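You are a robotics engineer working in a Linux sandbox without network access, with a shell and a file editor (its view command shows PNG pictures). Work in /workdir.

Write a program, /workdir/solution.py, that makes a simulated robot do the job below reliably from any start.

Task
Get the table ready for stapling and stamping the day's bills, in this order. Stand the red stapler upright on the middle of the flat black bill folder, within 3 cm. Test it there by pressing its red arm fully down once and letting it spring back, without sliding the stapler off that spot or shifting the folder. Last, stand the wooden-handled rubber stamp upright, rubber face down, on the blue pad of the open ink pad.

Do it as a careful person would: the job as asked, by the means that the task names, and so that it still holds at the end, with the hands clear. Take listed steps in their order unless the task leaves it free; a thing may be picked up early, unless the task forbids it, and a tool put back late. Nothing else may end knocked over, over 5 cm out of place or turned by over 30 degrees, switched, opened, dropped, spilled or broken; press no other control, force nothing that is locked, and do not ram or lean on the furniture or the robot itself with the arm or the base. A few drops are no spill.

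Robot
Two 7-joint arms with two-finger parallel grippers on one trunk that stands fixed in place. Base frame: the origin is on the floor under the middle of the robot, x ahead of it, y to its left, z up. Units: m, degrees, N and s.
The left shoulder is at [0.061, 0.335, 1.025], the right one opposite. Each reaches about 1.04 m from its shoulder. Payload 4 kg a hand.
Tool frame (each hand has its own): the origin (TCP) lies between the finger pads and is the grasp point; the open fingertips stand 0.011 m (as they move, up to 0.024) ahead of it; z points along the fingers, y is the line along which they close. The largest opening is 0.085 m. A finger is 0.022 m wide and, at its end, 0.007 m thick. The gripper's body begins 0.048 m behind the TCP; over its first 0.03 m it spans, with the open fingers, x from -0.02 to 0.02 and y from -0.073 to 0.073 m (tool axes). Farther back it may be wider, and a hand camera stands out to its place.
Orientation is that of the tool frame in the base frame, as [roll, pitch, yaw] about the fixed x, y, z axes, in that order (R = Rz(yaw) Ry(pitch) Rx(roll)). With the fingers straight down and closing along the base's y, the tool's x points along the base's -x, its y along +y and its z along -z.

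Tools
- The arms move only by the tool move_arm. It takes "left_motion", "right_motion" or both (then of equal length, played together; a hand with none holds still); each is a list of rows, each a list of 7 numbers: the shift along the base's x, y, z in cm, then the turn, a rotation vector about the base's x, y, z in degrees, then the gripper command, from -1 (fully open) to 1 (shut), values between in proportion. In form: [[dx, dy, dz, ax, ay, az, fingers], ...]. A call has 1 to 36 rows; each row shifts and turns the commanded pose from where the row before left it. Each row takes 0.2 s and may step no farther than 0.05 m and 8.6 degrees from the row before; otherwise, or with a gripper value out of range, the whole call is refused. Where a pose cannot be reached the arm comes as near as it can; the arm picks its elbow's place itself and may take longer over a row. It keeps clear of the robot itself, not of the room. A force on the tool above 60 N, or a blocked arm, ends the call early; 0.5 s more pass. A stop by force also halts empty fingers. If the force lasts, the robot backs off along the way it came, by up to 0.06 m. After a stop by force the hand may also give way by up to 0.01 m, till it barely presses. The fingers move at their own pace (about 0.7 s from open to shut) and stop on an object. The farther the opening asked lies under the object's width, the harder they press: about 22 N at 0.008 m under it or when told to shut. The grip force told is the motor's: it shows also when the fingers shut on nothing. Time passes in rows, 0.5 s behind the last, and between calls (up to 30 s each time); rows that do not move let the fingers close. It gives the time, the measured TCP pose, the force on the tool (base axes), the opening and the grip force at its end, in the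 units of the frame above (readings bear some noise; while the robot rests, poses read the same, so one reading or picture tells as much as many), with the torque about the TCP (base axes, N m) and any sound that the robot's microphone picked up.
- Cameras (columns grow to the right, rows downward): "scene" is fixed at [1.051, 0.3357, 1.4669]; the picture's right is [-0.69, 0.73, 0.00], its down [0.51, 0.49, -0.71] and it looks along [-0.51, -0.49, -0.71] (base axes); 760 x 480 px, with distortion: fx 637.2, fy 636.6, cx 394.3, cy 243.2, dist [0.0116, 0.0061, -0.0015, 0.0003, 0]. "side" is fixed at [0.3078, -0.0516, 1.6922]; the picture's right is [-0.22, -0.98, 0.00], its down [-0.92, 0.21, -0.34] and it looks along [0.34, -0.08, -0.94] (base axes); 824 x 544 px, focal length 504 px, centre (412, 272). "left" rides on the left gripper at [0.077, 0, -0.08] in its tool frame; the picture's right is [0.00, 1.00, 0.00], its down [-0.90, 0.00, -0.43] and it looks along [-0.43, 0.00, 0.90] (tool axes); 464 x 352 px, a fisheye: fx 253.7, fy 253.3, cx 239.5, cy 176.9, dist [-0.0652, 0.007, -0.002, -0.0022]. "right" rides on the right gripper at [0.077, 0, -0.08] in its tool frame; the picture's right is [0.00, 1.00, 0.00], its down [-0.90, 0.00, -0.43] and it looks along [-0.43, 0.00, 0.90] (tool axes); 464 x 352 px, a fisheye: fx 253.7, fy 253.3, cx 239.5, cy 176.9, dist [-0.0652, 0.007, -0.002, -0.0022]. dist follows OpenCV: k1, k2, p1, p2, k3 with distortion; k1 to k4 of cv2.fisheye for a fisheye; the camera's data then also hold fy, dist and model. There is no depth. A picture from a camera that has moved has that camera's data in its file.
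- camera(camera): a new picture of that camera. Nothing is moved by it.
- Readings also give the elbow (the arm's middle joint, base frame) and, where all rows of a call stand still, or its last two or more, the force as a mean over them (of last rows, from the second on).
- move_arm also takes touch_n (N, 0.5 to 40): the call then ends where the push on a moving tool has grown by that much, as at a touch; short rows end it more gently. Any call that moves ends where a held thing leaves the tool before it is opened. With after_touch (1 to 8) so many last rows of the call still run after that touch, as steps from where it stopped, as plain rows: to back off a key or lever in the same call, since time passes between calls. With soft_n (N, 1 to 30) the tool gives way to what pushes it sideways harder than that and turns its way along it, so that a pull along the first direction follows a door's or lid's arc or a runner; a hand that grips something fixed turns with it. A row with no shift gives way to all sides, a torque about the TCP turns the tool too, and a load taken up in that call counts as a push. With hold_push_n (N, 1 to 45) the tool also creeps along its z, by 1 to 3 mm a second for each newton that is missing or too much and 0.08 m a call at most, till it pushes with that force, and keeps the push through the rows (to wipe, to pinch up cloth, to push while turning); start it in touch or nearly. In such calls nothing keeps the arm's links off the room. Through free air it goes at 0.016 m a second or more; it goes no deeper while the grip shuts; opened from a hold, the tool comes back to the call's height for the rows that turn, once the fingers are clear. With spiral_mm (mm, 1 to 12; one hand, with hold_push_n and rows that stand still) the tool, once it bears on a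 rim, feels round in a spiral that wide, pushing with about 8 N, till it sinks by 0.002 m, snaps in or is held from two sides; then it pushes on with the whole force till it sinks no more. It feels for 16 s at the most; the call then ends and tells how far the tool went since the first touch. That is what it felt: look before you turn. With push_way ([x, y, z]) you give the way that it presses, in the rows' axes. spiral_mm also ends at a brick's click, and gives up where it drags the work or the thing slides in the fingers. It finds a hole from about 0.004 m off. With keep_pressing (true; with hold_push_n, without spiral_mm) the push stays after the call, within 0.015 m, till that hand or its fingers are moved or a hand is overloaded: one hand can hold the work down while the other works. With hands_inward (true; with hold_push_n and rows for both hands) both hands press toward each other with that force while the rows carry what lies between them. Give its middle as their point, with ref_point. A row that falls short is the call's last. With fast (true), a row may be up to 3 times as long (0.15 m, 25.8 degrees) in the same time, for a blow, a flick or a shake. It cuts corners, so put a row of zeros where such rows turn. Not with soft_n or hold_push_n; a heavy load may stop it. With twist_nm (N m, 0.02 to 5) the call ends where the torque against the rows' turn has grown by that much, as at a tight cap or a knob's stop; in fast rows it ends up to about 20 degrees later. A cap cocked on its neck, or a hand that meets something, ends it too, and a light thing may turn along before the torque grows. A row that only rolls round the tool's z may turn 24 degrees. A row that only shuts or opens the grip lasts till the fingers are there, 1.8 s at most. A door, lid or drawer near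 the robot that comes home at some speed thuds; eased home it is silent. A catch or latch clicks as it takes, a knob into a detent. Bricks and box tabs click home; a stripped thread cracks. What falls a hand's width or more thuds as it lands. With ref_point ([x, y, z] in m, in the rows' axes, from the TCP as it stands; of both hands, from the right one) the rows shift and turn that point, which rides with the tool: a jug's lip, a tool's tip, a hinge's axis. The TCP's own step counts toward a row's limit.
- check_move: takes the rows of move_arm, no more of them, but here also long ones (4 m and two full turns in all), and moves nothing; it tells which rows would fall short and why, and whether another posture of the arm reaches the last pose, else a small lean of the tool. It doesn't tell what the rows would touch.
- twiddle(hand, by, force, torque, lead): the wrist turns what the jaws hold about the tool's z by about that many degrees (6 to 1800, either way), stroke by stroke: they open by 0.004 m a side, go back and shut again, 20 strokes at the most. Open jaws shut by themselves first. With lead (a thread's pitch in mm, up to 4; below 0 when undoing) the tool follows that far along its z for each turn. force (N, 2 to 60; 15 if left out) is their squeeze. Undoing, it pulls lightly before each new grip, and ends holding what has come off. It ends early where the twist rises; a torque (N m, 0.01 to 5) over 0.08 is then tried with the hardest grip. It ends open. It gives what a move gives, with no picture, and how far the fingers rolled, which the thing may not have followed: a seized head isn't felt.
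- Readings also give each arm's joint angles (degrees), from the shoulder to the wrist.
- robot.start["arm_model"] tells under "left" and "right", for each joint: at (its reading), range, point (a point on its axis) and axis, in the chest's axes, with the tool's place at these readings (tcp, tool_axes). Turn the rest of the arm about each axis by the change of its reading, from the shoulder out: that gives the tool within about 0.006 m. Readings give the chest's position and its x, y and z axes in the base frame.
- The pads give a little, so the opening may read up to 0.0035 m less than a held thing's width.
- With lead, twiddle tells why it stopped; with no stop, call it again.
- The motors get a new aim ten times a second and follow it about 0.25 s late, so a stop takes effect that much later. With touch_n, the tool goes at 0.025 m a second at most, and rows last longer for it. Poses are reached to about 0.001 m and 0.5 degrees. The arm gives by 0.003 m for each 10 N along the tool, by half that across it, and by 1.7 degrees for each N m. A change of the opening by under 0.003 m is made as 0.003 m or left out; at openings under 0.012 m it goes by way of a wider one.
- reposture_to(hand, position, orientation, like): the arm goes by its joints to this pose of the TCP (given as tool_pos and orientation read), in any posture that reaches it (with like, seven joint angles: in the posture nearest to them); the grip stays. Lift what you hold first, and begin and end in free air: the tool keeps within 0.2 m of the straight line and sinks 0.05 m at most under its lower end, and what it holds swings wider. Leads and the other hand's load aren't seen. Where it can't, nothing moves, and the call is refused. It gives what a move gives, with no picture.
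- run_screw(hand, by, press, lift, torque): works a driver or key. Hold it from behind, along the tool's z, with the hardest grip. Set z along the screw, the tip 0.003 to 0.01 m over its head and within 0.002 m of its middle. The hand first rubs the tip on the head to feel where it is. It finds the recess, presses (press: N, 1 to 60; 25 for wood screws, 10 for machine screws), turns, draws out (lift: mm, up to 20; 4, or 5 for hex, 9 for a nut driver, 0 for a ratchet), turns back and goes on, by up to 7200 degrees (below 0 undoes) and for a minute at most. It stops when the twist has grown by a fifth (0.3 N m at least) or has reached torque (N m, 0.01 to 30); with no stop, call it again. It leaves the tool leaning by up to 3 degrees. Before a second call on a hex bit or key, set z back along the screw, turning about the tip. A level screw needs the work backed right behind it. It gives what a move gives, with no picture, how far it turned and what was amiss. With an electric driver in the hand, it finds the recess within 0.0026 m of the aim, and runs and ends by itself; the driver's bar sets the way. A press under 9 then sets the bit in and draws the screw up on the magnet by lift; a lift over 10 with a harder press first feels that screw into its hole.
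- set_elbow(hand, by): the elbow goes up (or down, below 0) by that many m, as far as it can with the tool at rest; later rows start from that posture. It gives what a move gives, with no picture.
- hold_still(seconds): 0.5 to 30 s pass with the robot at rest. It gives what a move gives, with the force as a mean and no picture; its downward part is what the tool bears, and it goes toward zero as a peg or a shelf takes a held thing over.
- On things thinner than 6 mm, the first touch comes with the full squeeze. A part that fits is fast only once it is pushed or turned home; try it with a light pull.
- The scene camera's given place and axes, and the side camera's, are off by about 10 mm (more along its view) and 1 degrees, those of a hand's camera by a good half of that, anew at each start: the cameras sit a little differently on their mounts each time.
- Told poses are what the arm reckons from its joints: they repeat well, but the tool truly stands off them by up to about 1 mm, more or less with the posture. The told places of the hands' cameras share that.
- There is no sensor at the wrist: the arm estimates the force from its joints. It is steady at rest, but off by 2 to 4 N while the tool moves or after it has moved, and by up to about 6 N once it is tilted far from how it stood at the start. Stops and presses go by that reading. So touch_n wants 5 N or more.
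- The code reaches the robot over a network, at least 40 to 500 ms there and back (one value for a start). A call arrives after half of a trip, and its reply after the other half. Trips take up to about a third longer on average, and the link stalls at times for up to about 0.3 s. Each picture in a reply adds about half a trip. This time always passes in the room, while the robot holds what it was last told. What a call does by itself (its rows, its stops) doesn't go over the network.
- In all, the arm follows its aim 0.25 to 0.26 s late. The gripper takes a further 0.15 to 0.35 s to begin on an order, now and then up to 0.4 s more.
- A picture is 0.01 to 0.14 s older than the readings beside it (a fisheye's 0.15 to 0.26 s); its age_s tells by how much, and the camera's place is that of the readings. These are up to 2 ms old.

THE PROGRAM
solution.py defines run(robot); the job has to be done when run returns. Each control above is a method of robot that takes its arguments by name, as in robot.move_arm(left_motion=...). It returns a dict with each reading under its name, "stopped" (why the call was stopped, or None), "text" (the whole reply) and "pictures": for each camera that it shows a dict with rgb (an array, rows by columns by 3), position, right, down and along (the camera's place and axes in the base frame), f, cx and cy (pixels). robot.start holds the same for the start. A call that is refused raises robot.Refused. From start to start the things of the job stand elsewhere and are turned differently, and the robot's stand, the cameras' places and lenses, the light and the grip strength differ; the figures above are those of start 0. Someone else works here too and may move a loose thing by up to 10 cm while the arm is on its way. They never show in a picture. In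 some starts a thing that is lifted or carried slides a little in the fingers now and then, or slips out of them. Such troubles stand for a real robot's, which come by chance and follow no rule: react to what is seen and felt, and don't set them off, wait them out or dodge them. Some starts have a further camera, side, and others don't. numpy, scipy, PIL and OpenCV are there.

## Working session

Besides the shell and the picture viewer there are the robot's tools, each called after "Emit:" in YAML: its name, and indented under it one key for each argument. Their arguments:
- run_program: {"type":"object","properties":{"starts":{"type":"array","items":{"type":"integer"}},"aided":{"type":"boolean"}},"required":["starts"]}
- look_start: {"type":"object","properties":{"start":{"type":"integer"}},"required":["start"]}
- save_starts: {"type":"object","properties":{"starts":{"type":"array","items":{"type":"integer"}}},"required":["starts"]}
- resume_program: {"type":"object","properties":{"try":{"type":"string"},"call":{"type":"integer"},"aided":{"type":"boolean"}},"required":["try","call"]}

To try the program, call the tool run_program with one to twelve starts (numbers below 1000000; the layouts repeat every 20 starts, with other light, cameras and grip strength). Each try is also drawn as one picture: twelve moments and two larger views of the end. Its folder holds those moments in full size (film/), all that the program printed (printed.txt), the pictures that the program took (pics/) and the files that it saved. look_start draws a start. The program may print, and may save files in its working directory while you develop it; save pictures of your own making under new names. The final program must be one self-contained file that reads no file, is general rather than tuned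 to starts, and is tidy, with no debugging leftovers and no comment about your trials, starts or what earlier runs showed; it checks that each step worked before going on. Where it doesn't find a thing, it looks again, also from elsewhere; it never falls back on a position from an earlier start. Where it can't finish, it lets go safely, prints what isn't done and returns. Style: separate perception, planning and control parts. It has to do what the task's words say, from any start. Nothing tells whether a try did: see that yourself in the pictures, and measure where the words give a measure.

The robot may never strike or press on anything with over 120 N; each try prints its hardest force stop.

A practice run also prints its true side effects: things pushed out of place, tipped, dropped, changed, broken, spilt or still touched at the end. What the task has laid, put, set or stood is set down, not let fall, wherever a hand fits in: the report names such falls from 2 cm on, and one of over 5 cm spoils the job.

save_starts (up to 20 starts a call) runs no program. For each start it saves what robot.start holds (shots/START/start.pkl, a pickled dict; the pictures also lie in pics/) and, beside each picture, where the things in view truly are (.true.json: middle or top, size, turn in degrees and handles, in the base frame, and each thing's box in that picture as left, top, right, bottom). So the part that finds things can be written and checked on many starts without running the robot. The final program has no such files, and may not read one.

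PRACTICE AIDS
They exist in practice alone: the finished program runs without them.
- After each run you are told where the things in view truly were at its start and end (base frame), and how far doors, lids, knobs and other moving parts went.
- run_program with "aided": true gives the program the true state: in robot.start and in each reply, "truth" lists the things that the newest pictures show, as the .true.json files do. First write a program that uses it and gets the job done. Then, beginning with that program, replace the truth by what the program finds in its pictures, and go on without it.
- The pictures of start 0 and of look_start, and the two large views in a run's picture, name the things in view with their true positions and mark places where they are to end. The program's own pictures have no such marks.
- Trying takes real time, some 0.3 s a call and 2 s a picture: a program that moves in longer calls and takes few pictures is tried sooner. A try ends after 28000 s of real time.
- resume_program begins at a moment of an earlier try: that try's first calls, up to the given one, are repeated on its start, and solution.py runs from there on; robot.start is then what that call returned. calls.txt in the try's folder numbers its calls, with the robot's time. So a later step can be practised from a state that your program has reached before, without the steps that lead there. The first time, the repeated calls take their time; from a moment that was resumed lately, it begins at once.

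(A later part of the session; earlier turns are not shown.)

Emit:
run_program:
  starts: [21,22,25,41,42,43,44,47,48,51,57,58]
  aided: true

```text
start 21: the program ran to its end; ended at 251 s after 118 calls; force stops 0; side effects: none; picture: runs/024_start21/film.png
truly, at the start (base frame, m): stapler middle [0.684, 0.093, 0.766], turned -45.0 degrees; bill folder middle [0.589, -0.129, 0.756], turned -131.0 degrees; stapler arm middle [0.685, 0.092, 0.791], turned to -0.0 degrees (shut 0.0, open 9.0); rubber stamp middle [0.704, -0.022, 0.789], turned -92.0 degrees; ink pad top [0.892, 0.053, 0.764], turned 144.0 degrees; napkin dispenser middle [0.826, -0.154, 0.817], turned -149.0 degrees
truly, at the end (base frame, m): stapler middle [0.588, -0.129, 0.778], turned -56.0 degrees; bill folder middle [0.589, -0.13, 0.756], turned -131.0 degrees; stapler arm middle [0.589, -0.13, 0.803], turned to -0.0 degrees (shut 0.0, open 9.0); rubber stamp middle [0.888, 0.053, 0.803], turned -36.0 degrees; ink pad top [0.892, 0.053, 0.764], turned 144.0 degrees
truly, parts that move: stapler arm turns from 0 (shut) to 9 (open) degrees: -0 at the start, -0 to 9 on the way, -0 at the end
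SABOTAGE stamp -50
Setback: sabotage.
The job is done.

start 22: the program ran to its end; ended at 264 s after 115 calls; force stops 0; side effects: none; picture: runs/024_start22/film.png
truly, at the start (base frame, m): stapler middle [0.626, 0.04, 0.766], turned -90.0 degrees; bill folder middle [0.401, -0.05, 0.756], turned -176.0 degrees; stapler arm middle [0.626, 0.039, 0.791], turned to -0.0 degrees (shut 0.0, open 9.0); rubber stamp middle [0.747, -0.015, 0.789], turned 117.0 degrees; ink pad top [0.746, -0.114, 0.764], turned 180.0 degrees; napkin dispenser middle [0.551, -0.235, 0.817], turned 166.0 degrees; small potted tree middle [0.591, -0.355, 0.892], turned -180.0 degrees
truly, at the end (base frame, m): stapler middle [0.401, -0.049, 0.778], turned -86.0 degrees; bill folder middle [0.401, -0.05, 0.756], turned -176.0 degrees; stapler arm middle [0.402, -0.05, 0.803], turned to -0.0 degrees (shut 0.0, open 9.0); rubber stamp middle [0.747, -0.115, 0.803], turned 11.0 degrees; ink pad top [0.746, -0.114, 0.764], turned -180.0 degrees; small potted tree middle [0.591, -0.355, 0.892], turned -180.0 degrees; napkin dispenser middle [0.551, -0.235, 0.817], turned 166.0 degrees
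truly, parts that move: stapler arm turns from 0 (shut) to 9 (open) degrees: -0 at the start, -0 to 9 on the way, -0 at the end
SABOTAGE stamp 50
Setback: sabotage.
Setback: there is no clear way to look at the bill folder.
The job is done.

start 25: the program ran to its end; ended at 266 s after 114 calls; force stops 0; side effects: none; picture: runs/024_start25/film.png
truly, at the start (base frame, m): stapler middle [0.6, 0.042, 0.766], turned -90.0 degrees; bill folder middle [0.375, -0.048, 0.756], turned -176.0 degrees; stapler arm middle [0.6, 0.041, 0.791], turned to -0.0 degrees (shut 0.0, open 9.0); rubber stamp middle [0.581, -0.099, 0.789], turned 82.0 degrees; ink pad top [0.734, -0.023, 0.764], turned 178.0 degrees; napkin dispenser middle [0.525, -0.233, 0.817], turned 166.0 degrees; small potted tree middle [0.565, -0.353, 0.892], turned -180.0 degrees; ink pad middle [0.733, -0.059, 0.758], turned 178.0 degrees
truly, at the end (base frame, m): stapler middle [0.376, -0.048, 0.778], turned -86.0 degrees; bill folder middle [0.376, -0.049, 0.756], turned -176.0 degrees; stapler arm middle [0.376, -0.05, 0.803], turned to -0.0 degrees (shut 0.0, open 9.0); rubber stamp middle [0.735, -0.022, 0.803], turned 14.0 degrees; ink pad top [0.735, -0.022, 0.764], turned 178.0 degrees; small potted tree middle [0.565, -0.353, 0.892], turned -180.0 degrees; napkin dispenser middle [0.525, -0.233, 0.817], turned 166.0 degrees
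truly, parts that move: stapler arm turns from 0 (shut) to 9 (open) degrees: -0 at the start, -0 to 9 on the way, -0 at the end
SABOTAGE stamp -50
Setback: sabotage.
The job is done.

start 41: the program ran to its end; ended at 266 s after 119 calls; force stops 0; side effects: none; picture: runs/024_start41/film.png
truly, at the start (base frame, m): stapler middle [0.684, 0.093, 0.766], turned -45.0 degrees; bill folder middle [0.589, -0.129, 0.756], turned -131.0 degrees; stapler arm middle [0.685, 0.092, 0.791], turned to -0.0 degrees (shut 0.0, open 9.0); rubber stamp middle [0.704, -0.022, 0.789], turned -92.0 degrees; ink pad top [0.892, 0.053, 0.764], turned 144.0 degrees
truly, at the end (base frame, m): stapler middle [0.591, -0.13, 0.778], turned -41.0 degrees; bill folder middle [0.59, -0.131, 0.756], turned -131.0 degrees; stapler arm middle [0.592, -0.131, 0.803], turned to -0.0 degrees (shut 0.0, open 9.0); rubber stamp middle [0.894, 0.053, 0.803], turned -37.0 degrees; ink pad top [0.892, 0.053, 0.764], turned 144.0 degrees
truly, parts that move: stapler arm turns from 0 (shut) to 9 (open) degrees: -0 at the start, -0 to 9 on the way, -0 at the end
SABOTAGE stamp -50
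Setback: sabotage.
The job is done.

start 42: the program ran to its end; ended at 219 s after 114 calls; force stops 0; side effects: none; picture: runs/024_start42/film.png
truly, at the start (base frame, m): stapler middle [0.626, 0.04, 0.766], turned -90.0 degrees; bill folder middle [0.401, -0.05, 0.756], turned -176.0 degrees; stapler arm middle [0.626, 0.038, 0.791], turned to -0.0 degrees (shut 0.0, open 9.0); rubber stamp middle [0.747, -0.015, 0.789], turned 117.0 degrees; ink pad top [0.746, -0.114, 0.764], turned 180.0 degrees; small potted tree middle [0.591, -0.355, 0.892], turned 180.0 degrees; napkin dispenser middle [0.551, -0.235, 0.817], turned 166.0 degrees
truly, at the end (base frame, m): stapler middle [0.402, -0.051, 0.778], turned -86.0 degrees; bill folder middle [0.402, -0.051, 0.756], turned -176.0 degrees; stapler arm middle [0.402, -0.052, 0.803], turned to -0.0 degrees (shut 0.0, open 9.0); rubber stamp middle [0.746, -0.115, 0.803], turned -179.0 degrees; ink pad top [0.746, -0.114, 0.764], turned 180.0 degrees; small potted tree middle [0.591, -0.355, 0.892], turned 180.0 degrees; napkin dispenser middle [0.551, -0.235, 0.817], turned 166.0 degrees
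truly, parts that move: stapler arm turns from 0 (shut) to 9 (open) degrees: -0 at the start, -0 to 9 on the way, -0 at the end
SABOTAGE stamp -50
Setback: sabotage.
The job is done.

start 43: the program ran to its end; ended at 241 s after 115 calls; force stops 0; side effects: none; picture: runs/024_start43/film.png
truly, at the start (base frame, m): stapler middle [0.55, 0.004, 0.766], turned -90.0 degrees; bill folder middle [0.378, -0.112, 0.756], turned 91.0 degrees; stapler arm middle [0.55, 0.002, 0.791], turned to -0.0 degrees (shut 0.0, open 9.0); rubber stamp middle [0.748, -0.083, 0.789], turned -18.0 degrees; ink pad top [0.652, -0.168, 0.764], turned -179.0 degrees; small potted tree middle [0.515, -0.391, 0.892], turned 180.0 degrees; napkin dispenser middle [0.475, -0.271, 0.817], turned 166.0 degrees; ink pad middle [0.653, -0.204, 0.758], turned -179.0 degrees
truly, at the end (base frame, m): stapler middle [0.379, -0.112, 0.778], turned -104.0 degrees; bill folder middle [0.378, -0.113, 0.756], turned 91.0 degrees; stapler arm middle [0.379, -0.113, 0.803], turned to -0.0 degrees (shut 0.0, open 9.0); rubber stamp middle [0.651, -0.168, 0.803], turned 2.0 degrees; ink pad top [0.652, -0.168, 0.764], turned -179.0 degrees; small potted tree middle [0.515, -0.391, 0.892], turned 180.0 degrees; napkin dispenser middle [0.475, -0.271, 0.817], turned 166.0 degrees
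truly, parts that move: stapler arm turns from 0 (shut) to 9 (open) degrees: -0 at the start, -0 to 9 on the way, -0 at the end
SABOTAGE stamp 50
Setback: sabotage.
The job is done.

start 44: the program ran to its end; ended at 218 s after 114 calls; force stops 0; side effects: none; picture: runs/024_start44/film.png
truly, at the start (base frame, m): stapler middle [0.574, 0.04, 0.766], turned -90.0 degrees; bill folder middle [0.349, -0.05, 0.756], turned -176.0 degrees; stapler arm middle [0.574, 0.038, 0.791], turned to -0.0 degrees (shut 0.0, open 9.0); rubber stamp middle [0.678, -0.023, 0.789], turned -155.0 degrees; ink pad top [0.652, -0.132, 0.764], turned -166.0 degrees; napkin dispenser middle [0.499, -0.235, 0.817], turned 166.0 degrees; small potted tree middle [0.539, -0.355, 0.892], turned 180.0 degrees; ink pad middle [0.661, -0.167, 0.758], turned -166.0 degrees
truly, at the end (base frame, m): stapler middle [0.35, -0.052, 0.778], turned -86.0 degrees; bill folder middle [0.349, -0.051, 0.756], turned -176.0 degrees; stapler arm middle [0.35, -0.053, 0.803], turned to -0.0 degrees (shut 0.0, open 9.0); rubber stamp middle [0.651, -0.132, 0.803], turned -165.0 degrees; ink pad top [0.653, -0.132, 0.764], turned -166.0 degrees; small potted tree middle [0.539, -0.355, 0.892], turned 180.0 degrees; napkin dispenser middle [0.499, -0.235, 0.817], turned 166.0 degrees
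truly, parts that move: stapler arm turns from 0 (shut) to 9 (open) degrees: -0 at the start, -0 to 9 on the way, -0 at the end
SABOTAGE stamp -50
Setback: sabotage.
The job is done.

start 47: the program ran to its end; ended at 276 s after 129 calls; force stops 0; side effects: stamp tipped; stamp was dropped, not set down; rubber stamp was let fall 7 cm into its place; picture: runs/024_start47/film.png
truly, at the start (base frame, m): stapler middle [0.55, 0.053, 0.766], turned -90.0 degrees; bill folder middle [0.325, -0.037, 0.756], turned -176.0 degrees; stapler arm middle [0.55, 0.052, 0.791], turned to -0.0 degrees (shut 0.0, open 9.0); rubber stamp middle [0.467, -0.032, 0.789], turned 107.0 degrees; ink pad top [0.625, -0.2, 0.764], turned 2.0 degrees; small potted tree middle [0.515, -0.342, 0.892], turned -180.0 degrees; napkin dispenser middle [0.475, -0.222, 0.817], turned 166.0 degrees; ink pad middle [0.623, -0.164, 0.758], turned 2.0 degrees
truly, at the end (base frame, m): stapler middle [0.327, -0.037, 0.778], turned -86.0 degrees; bill folder middle [0.326, -0.039, 0.756], turned -176.0 degrees; stapler arm middle [0.327, -0.038, 0.803], turned to -0.0 degrees (shut 0.0, open 9.0); rubber stamp middle [0.463, -0.139, 0.766], turned 107.0 degrees; ink pad top [0.625, -0.2, 0.764], turned 2.0 degrees; small potted tree middle [0.515, -0.342, 0.892], turned -180.0 degrees; napkin dispenser middle [0.475, -0.222, 0.817], turned 166.0 degrees
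truly, parts that move: stapler arm turns from 0 (shut) to 9 (open) degrees: -0 at the start, -0 to 9 on the way, -0 at the end
Setback: the stapler is not between the fingers.
SABOTAGE stamp 0
Setback: sabotage.
Setback: no hand can reach the stamp.
Setback: no hand can reach the stamp.
Setback: no hand can reach the stamp.
Setback: no hand can reach the stamp.
Setback: no hand can reach the stamp.
Setback: no hand can reach the stamp.
Not done: standing the stamp on the ink pad; checking that the stapler still stands in its place.

start 48: the program ran to its end; ended at 221 s after 112 calls; force stops 0; side effects: none; picture: runs/024_start48/film.png
truly, at the start (base frame, m): stapler middle [0.624, 0.04, 0.766], turned -90.0 degrees; bill folder middle [0.399, -0.05, 0.756], turned -176.0 degrees; stapler arm middle [0.624, 0.038, 0.791], turned to -0.0 degrees (shut 0.0, open 9.0); rubber stamp middle [0.789, -0.017, 0.789], turned -156.0 degrees; ink pad top [0.691, -0.211, 0.764], turned 2.0 degrees; small potted tree middle [0.589, -0.355, 0.892], turned 180.0 degrees; napkin dispenser middle [0.549, -0.235, 0.817], turned 166.0 degrees; ink pad middle [0.69, -0.175, 0.758], turned 2.0 degrees
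truly, at the end (base frame, m): stapler middle [0.399, -0.051, 0.778], turned -86.0 degrees; bill folder middle [0.399, -0.051, 0.756], turned -176.0 degrees; stapler arm middle [0.399, -0.052, 0.803], turned to -0.0 degrees (shut 0.0, open 9.0); rubber stamp middle [0.693, -0.21, 0.803], turned -175.0 degrees; ink pad top [0.691, -0.211, 0.764], turned 2.0 degrees; small potted tree middle [0.589, -0.355, 0.892], turned 180.0 degrees; napkin dispenser middle [0.549, -0.235, 0.817], turned 166.0 degrees
truly, parts that move: stapler arm turns from 0 (shut) to 9 (open) degrees: -0 at the start, -0 to 9 on the way, -0 at the end
SABOTAGE stamp 0
Setback: sabotage.
The job is done.

start 51: the program ran to its end; ended at 371 s after 164 calls; force stops 0; side effects: none; picture: runs/024_start51/film.png
truly, at the start (base frame, m): stapler middle [0.65, 0.029, 0.766], turned -90.0 degrees; bill folder middle [0.425, -0.061, 0.756], turned -176.0 degrees; stapler arm middle [0.65, 0.027, 0.791], turned to -0.0 degrees (shut 0.0, open 9.0); rubber stamp middle [0.579, -0.033, 0.789], turned 34.0 degrees; ink pad top [0.77, -0.138, 0.764], turned 82.0 degrees; small potted tree middle [0.615, -0.366, 0.892], turned 180.0 degrees; napkin dispenser middle [0.575, -0.246, 0.817], turned 166.0 degrees; ink pad middle [0.734, -0.133, 0.758], turned 82.0 degrees
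truly, at the end (base frame, m): stapler middle [0.426, -0.062, 0.778], turned -86.0 degrees; bill folder middle [0.425, -0.061, 0.756], turned -176.0 degrees; stapler arm middle [0.426, -0.064, 0.803], turned to -0.0 degrees (shut 0.0, open 9.0); rubber stamp middle [0.771, -0.138, 0.803], turned 82.0 degrees; ink pad top [0.77, -0.138, 0.764], turned 82.0 degrees; small potted tree middle [0.615, -0.366, 0.892], turned 180.0 degrees; napkin dispenser middle [0.575, -0.246, 0.817], turned 166.0 degrees
truly, parts that move: stapler arm turns from 0 (shut) to 9 (open) degrees: -0 at the start, -0 to 9 on the way, -0 at the end
SABOTAGE stamp -50
Setback: sabotage.
Setback: the stamp does not stand well on the ink pad yet.
The job is done.

start 57: the program ran to its end; ended at 227 s after 114 calls; force stops 0; side effects: none; picture: runs/024_start57/film.png
truly, at the start (base frame, m): stapler middle [0.55, 0.038, 0.766], turned -90.0 degrees; bill folder middle [0.325, -0.052, 0.756], turned -176.0 degrees; stapler arm middle [0.55, 0.036, 0.791], turned to -0.0 degrees (shut 0.0, open 9.0); rubber stamp middle [0.657, -0.003, 0.789], turned 4.0 degrees; ink pad top [0.651, -0.157, 0.764], turned 153.0 degrees; small potted tree middle [0.515, -0.357, 0.892], turned 180.0 degrees; napkin dispenser middle [0.475, -0.237, 0.817], turned 166.0 degrees; ink pad middle [0.635, -0.189, 0.758], turned 153.0 degrees
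truly, at the end (base frame, m): stapler middle [0.325, -0.05, 0.778], turned -86.0 degrees; bill folder middle [0.325, -0.053, 0.756], turned -176.0 degrees; stapler arm middle [0.325, -0.052, 0.803], turned to -0.0 degrees (shut 0.0, open 9.0); rubber stamp middle [0.653, -0.158, 0.803], turned -27.0 degrees; ink pad top [0.651, -0.157, 0.764], turned 153.0 degrees; small potted tree middle [0.515, -0.357, 0.892], turned 180.0 degrees; napkin dispenser middle [0.475, -0.237, 0.817], turned 166.0 degrees
truly, parts that move: stapler arm turns from 0 (shut) to 9 (open) degrees: -0 at the start, -0 to 9 on the way, -0 at the end
Setback: the left hand did not finish a move: stopped in row 5 (left hand): the held thing left the tool; the commanded pose is now the measured one.
The job is done.

start 58: the program ran to its end; ended at 217 s after 113 calls; force stops 0; side effects: none; picture: runs/024_start58/film.png
truly, at the start (base frame, m): stapler middle [0.637, 0.04, 0.766], turned -90.0 degrees; bill folder middle [0.412, -0.05, 0.756], turned -176.0 degrees; stapler arm middle [0.637, 0.038, 0.791], turned to -0.0 degrees (shut 0.0, open 9.0); rubber stamp middle [0.635, -0.081, 0.789], turned -135.0 degrees; ink pad top [0.77, -0.117, 0.764], turned 2.0 degrees; small potted tree middle [0.602, -0.355, 0.892], turned 180.0 degrees; napkin dispenser middle [0.562, -0.235, 0.817], turned 166.0 degrees; ink pad middle [0.769, -0.081, 0.758], turned 2.0 degrees
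truly, at the end (base frame, m): stapler middle [0.412, -0.05, 0.778], turned -86.0 degrees; bill folder middle [0.412, -0.051, 0.756], turned -176.0 degrees; stapler arm middle [0.412, -0.052, 0.803], turned to -0.0 degrees (shut 0.0, open 9.0); rubber stamp middle [0.77, -0.116, 0.803], turned -178.0 degrees; ink pad top [0.77, -0.117, 0.764], turned 2.0 degrees; small potted tree middle [0.602, -0.355, 0.892], turned 180.0 degrees; napkin dispenser middle [0.562, -0.235, 0.817], turned 166.0 degrees
truly, parts that move: stapler arm turns from 0 (shut) to 9 (open) degrees: -0 at the start, -0 to 9 on the way, -0 at the end
SABOTAGE stamp 35
Setback: sabotage.
The job is done.
```

```bash
cd /workdir && ls && wc -l src/*.py && cat build.sh && ls runs | tail -30
```

```text
build.sh
dev
explib.py
lib.py
mont.py
my
pics
runs
shots
show.sh
solution.py
src
start0
tab.py
  126 src/a_geometry.py
  138 src/b_shapes.py
  523 src/c_perception.py
  518 src/d_planning.py
  150 src/e_control.py
  334 src/f_job.py
 1789 total
#!/bin/bash
# ./build.sh -> lib.py ; ./build.sh debug [sabotage tuple] -> solution.py with the debugging appendix ; ./build.sh final -> solution.py
cd /workdir; cat src/*.py > lib.py
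[ "$1" = debug ] && { cat lib.py dev/debug_tail.py > solution.py; [ -n "$2" ] && echo "_SABOTAGE=$2" >> solution.py; }
[ "$1" = final ] && cp lib.py solution.py
exit 0
020_start108
020_start109
020_start110
020_start111
021_start111
022_start111
023_start21
023_start22
023_start23
023_start25
023_start26
023_start27
023_start28
023_start29
023_start30
023_start31
023_start32
023_start39
024_start21
024_start22
024_start25
024_start41
024_start42
024_start43
024_start44
024_start47
024_start48
024_start51
024_start57
024_start58
```

```bash
cd /workdir && cat runs/024_start47/debug.txt | tail -60; echo ------; cat runs/024_start22/debug.txt | tail -60
```

```text
    plan transfer 0.1s NONE
Setback: no hand can reach the stamp.
> recover []
  #120 t257.8 set_elbow right n0 {'hand': 'right', 'by': 0.3} pos[0.5001, -0.1286, 1.006] rpy[180.0, -0.0, 120.0] F[2.2, -1.5, 0.6] w0.0851 g0  
> place_stamp []
> stand ['stamp', 'ink pad']
  #121 camera right
    update 1.8s mount[6.9, -3.9, 0.4, -0.2, -0.1, -0.4]
      stamp@(0.498,-0.127,0.766) h107 tilt90 fit0.63 sh1.00 m0.32 ERR(-2,1,0)/-0 ttilt89
> study ['stamp']
  #122 t261.0 move_arm right n3  pos[0.4975, -0.1274, 1.0057] rpy[-180.0, 0.0, 120.0] F[2.2, 1.5, 0.0] w0.0851 g0  
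  #123 camera right
    update 1.3s mount[6.9, -3.9, 0.4, -0.2, -0.1, -0.4]
      stamp@(0.500,-0.129,0.766) h104 tilt90 fit0.71 sh1.00 m0.32 ERR(-1,1,0)/-3 ttilt89
> pick_up ['stamp', 'ink pad']
> hover_over ['stamp', 'ink pad']
> plan_transfer ['stamp', 'ink pad']
> waypoints ['stamp', 'ink pad']
    plan transfer 0.0s NONE
    plan transfer 0.0s NONE
    plan transfer 0.1s NONE
    plan transfer 0.0s NONE
    plan transfer 0.0s NONE
    plan transfer 0.1s NONE
    plan transfer 0.0s NONE
    plan transfer 0.0s NONE
    plan transfer 0.1s NONE
Setback: no hand can reach the stamp.
> recover []
  #124 t264.7 set_elbow right n0 {'hand': 'right', 'by': 0.3} pos[0.4975, -0.1274, 1.006] rpy[-180.0, 0.0, 120.0] F[2.3, 1.5, 0.0] w0.0851 g0  
> place_stamp []
> stand ['stamp', 'ink pad']
  #125 camera right
    update 2.1s mount[6.9, -3.9, 0.4, -0.2, -0.1, -0.4]
      stamp@(0.500,-0.129,0.766) h104 tilt90 fit0.71 sh1.00 m0.32 ERR(-1,1,0)/-3 ttilt89
> study ['stamp']
  #126 t268.2 move_arm right n3  pos[0.5006, -0.1286, 1.006] rpy[180.0, -0.0, 120.0] F[1.7, -0.7, -1.8] w0.0851 g0  
  #127 camera right
    update 1.4s mount[6.9, -3.9, 0.4, -0.2, -0.1, -0.4]
      stamp@(0.498,-0.127,0.766) h107 tilt90 fit0.66 sh1.00 m0.32 ERR(-2,1,0)/-0 ttilt89
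> pick_up ['stamp', 'ink pad']
> hover_over ['stamp', 'ink pad']
> plan_transfer ['stamp', 'ink pad']
> waypoints ['stamp', 'ink pad']
    plan transfer 0.0s NONE
    plan transfer 0.0s NONE
    plan transfer 0.1s NONE
    plan transfer 0.0s NONE
    plan transfer 0.0s NONE
    plan transfer 0.1s NONE
    plan transfer 0.0s NONE
    plan transfer 0.0s NONE
    plan transfer 0.1s NONE
Setback: no hand can reach the stamp.
> recover []
  #128 t271.7 set_elbow right n0 {'hand': 'right', 'by': 0.3} pos[0.5005, -0.1286, 1.0061] rpy[180.0, -0.0, 120.0] F[1.7, -0.6, -1.8] w0.0851 g0  
> withdraw []
> park ['']
  #129 t275.8 move_arm right n17  pos[0.4075, -0.4855, 1.1199] rpy[180.0, -0.0, 120.0] F[3.2, -0.3, 0.5] w0.0851 g0  
Not done: standing the stamp on the ink pad; checking that the stapler still stands in its place.
------
  #95 t209.8 move_arm left n31  pos[0.7454, 0.0038, 0.8608] rpy[-180.0, -70.0, -2.0] F[1.1, -1.9, -3.2] w0.0308 g32  
> bring_to ['stamp', 'ink pad']
> check_load []
  #96 camera left
    in hand 0.2s stamp@(0.759,0.004,0.796) h99 tilt0 fit0.00 sh0.00 m0.00 ERR(-2,-2,1)/-0 ttilt5 moved[0.0, 0.0, 0.0] turned[0.0, 0.0, 0.0]
    update 0.0s mount[-2.0, -3.7, 2.6, -0.1, 0.1, -0.1]
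  #97 t215.4 move_arm left n20  pos[0.745, -0.1004, 0.8621] rpy[-180.0, -70.0, -90.0] F[-0.9, -1.1, -2.4] w0.0308 g32  
> check_load []
  #98 camera left
    in hand 0.1s stamp@(0.745,-0.114,0.797) h10 tilt0 fit0.00 sh0.00 m0.00 ERR(-2,1,-0)/-0 ttilt5 moved[0.0, 0.0, 0.0] turned[0.0, 0.0, 0.0]
    update 0.0s mount[-2.0, -3.7, 2.6, -0.1, 0.1, -0.1]
> set_down ['']
  #99 t217.5 move_arm left n3  pos[0.7467, -0.0997, 0.8623] rpy[179.0, -70.0, -90.0] F[-2.9, -0.7, -1.6] w0.0308 g33  
  #100 t219.7 move_arm left n7 {'touch_n': 7.0} pos[0.7467, -0.1002, 0.8408] rpy[-180.0, -70.0, -90.0] F[-2.6, -1.6, -1.9] w0.0308 g33  
  #101 t222.3 move_arm left n18 {'touch_n': 5.0} pos[0.7467, -0.1007, 0.8323] rpy[-180.0, -70.0, -90.0] F[-1.5, -0.9, -2.1] w0.0308 g33 stopped in row 9 (left hand): the force on the tool changed by as much as was asked; the commanded pose now lies on the row's line, as far along as the tool got 
  #102 t224.2 move_arm left n18 {'touch_n': 5.0} pos[0.7467, -0.1007, 0.8323] rpy[-180.0, -70.0, -90.0] F[-1.7, -0.9, -1.4] w0.0308 g33 stopped in row 5 (left hand): the force on the tool changed by as much as was asked; the commanded pose now lies on the row's line, as far along as the tool got 
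  #103 t226.0 move_arm left n1  pos[0.7468, -0.1007, 0.8322] rpy[-180.0, -70.0, -90.0] F[-1.5, -1.0, -2.2] w0.0644 g0  
  #104 t228.6 move_arm left n9  pos[0.746, -0.011, 0.8645] rpy[-180.0, -70.0, -90.0] F[-2.9, -1.1, -2.6] w0.0644 g0  
  #105 t230.0 move_arm left n1  pos[0.746, -0.0113, 0.8646] rpy[-180.0, -70.0, -90.0] F[-2.8, -1.2, -2.6] w0.0852 g0  
> confirm ['stamp', 'ink pad']
  #106 camera left
    update 1.8s mount[-2.5, -4.1, 2.7, -0.3, 0.2, 0.1]
      stamp@(0.746,-0.117,0.764) h12 tilt0 fit0.62 sh1.00 m0.00 ERR(-1,-2,0)/1 ttilt0
      ink pad@(0.745,-0.115,0.750) h-0 tilt0 fit0.96 sh0.84 m0.00 ERR(-1,-1,0)/-0 ttiltNone
> place_stapler []
> stand ['stapler', 'bill folder']
> confirm ['stapler', 'bill folder']
  #107 camera left
    update 2.0s mount[-2.4, -4.0, 2.6, -0.3, 0.2, 0.1]
      stamp@(0.747,-0.117,0.764) h13 tilt0 fit0.61 sh1.00 m0.00 ERR(-0,-2,0)/2 ttilt0
      ink pad@(0.745,-0.115,0.750) h-0 tilt0 fit0.95 sh0.84 m0.00 ERR(-1,-1,0)/-0 ttiltNone
> study ['bill folder']
    plan viewpoint 8.2s NONE
Setback: there is no clear way to look at the bill folder.
> recover []
  #108 t246.0 set_elbow left n0 {'hand': 'left', 'by': 0.3} pos[0.7463, -0.0109, 0.8647] rpy[-180.0, -70.0, -90.0] F[-3.7, -0.4, -3.1] w0.0852 g0  
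  #109 t248.6 move_arm left n9  pos[0.7465, 0.0791, 0.8972] rpy[-180.0, -70.0, -90.0] F[-3.1, -1.2, -1.0] w0.0852 g0  
> place_stapler []
> stand ['stapler', 'bill folder']
> confirm ['stapler', 'bill folder']
  #110 camera left
    update 2.0s mount[-1.7, -4.2, 2.4, -0.3, 0.0, 0.2]
      stamp@(0.746,-0.118,0.764) h9 tilt0 fit0.65 sh1.00 m0.00 ERR(-1,-3,0)/-2 ttilt0
      ink pad@(0.745,-0.116,0.750) h-0 tilt0 fit0.98 sh0.79 m0.00 ERR(-1,-2,0)/-0 ttiltNone
> study ['bill folder']
  #111 t254.6 move_arm left n13  pos[0.4004, -0.0511, 0.9887] rpy[-180.0, -0.0, -100.0] F[-0.3, 0.6, -1.6] w0.0852 g0  
  #112 camera left
    update 1.0s mount[-1.8, -4.1, 2.5, -0.3, 0.0, 0.2]
      stapler@(0.401,-0.049,0.762) h94 tilt0 fit0.88 sh1.00 m0.00 ERR(-0,-0,0)/-0 ttilt0
      bill folder@(0.401,-0.051,0.750) h4 tilt0 fit0.94 sh1.00 m0.00 ERR(-0,-1,0)/-0 ttilt0
> study ['stapler']
  #113 t257.5 move_arm left n3  pos[0.401, -0.0495, 1.0023] rpy[-180.0, 0.0, -100.0] F[1.2, -0.7, -0.4] w0.0852 g0  
  #114 camera left
    update 1.6s mount[-1.7, -4.2, 2.4, -0.3, 0.0, 0.2]
      stapler@(0.401,-0.050,0.762) h94 tilt0 fit0.89 sh1.00 m0.00 ERR(-0,-1,0)/-0 ttilt0
      bill folder@(0.401,-0.051,0.750) h4 tilt0 fit0.93 sh1.00 m0.00 ERR(-0,-1,0)/-0 ttilt0
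> withdraw []
> park ['']
  #115 t264.4 move_arm left n18  pos[0.4104, 0.4856, 1.1202] rpy[180.0, -0.0, 0.0] F[0.9, 0.4, -1.5] w0.0852 g0  
The job is done.
```

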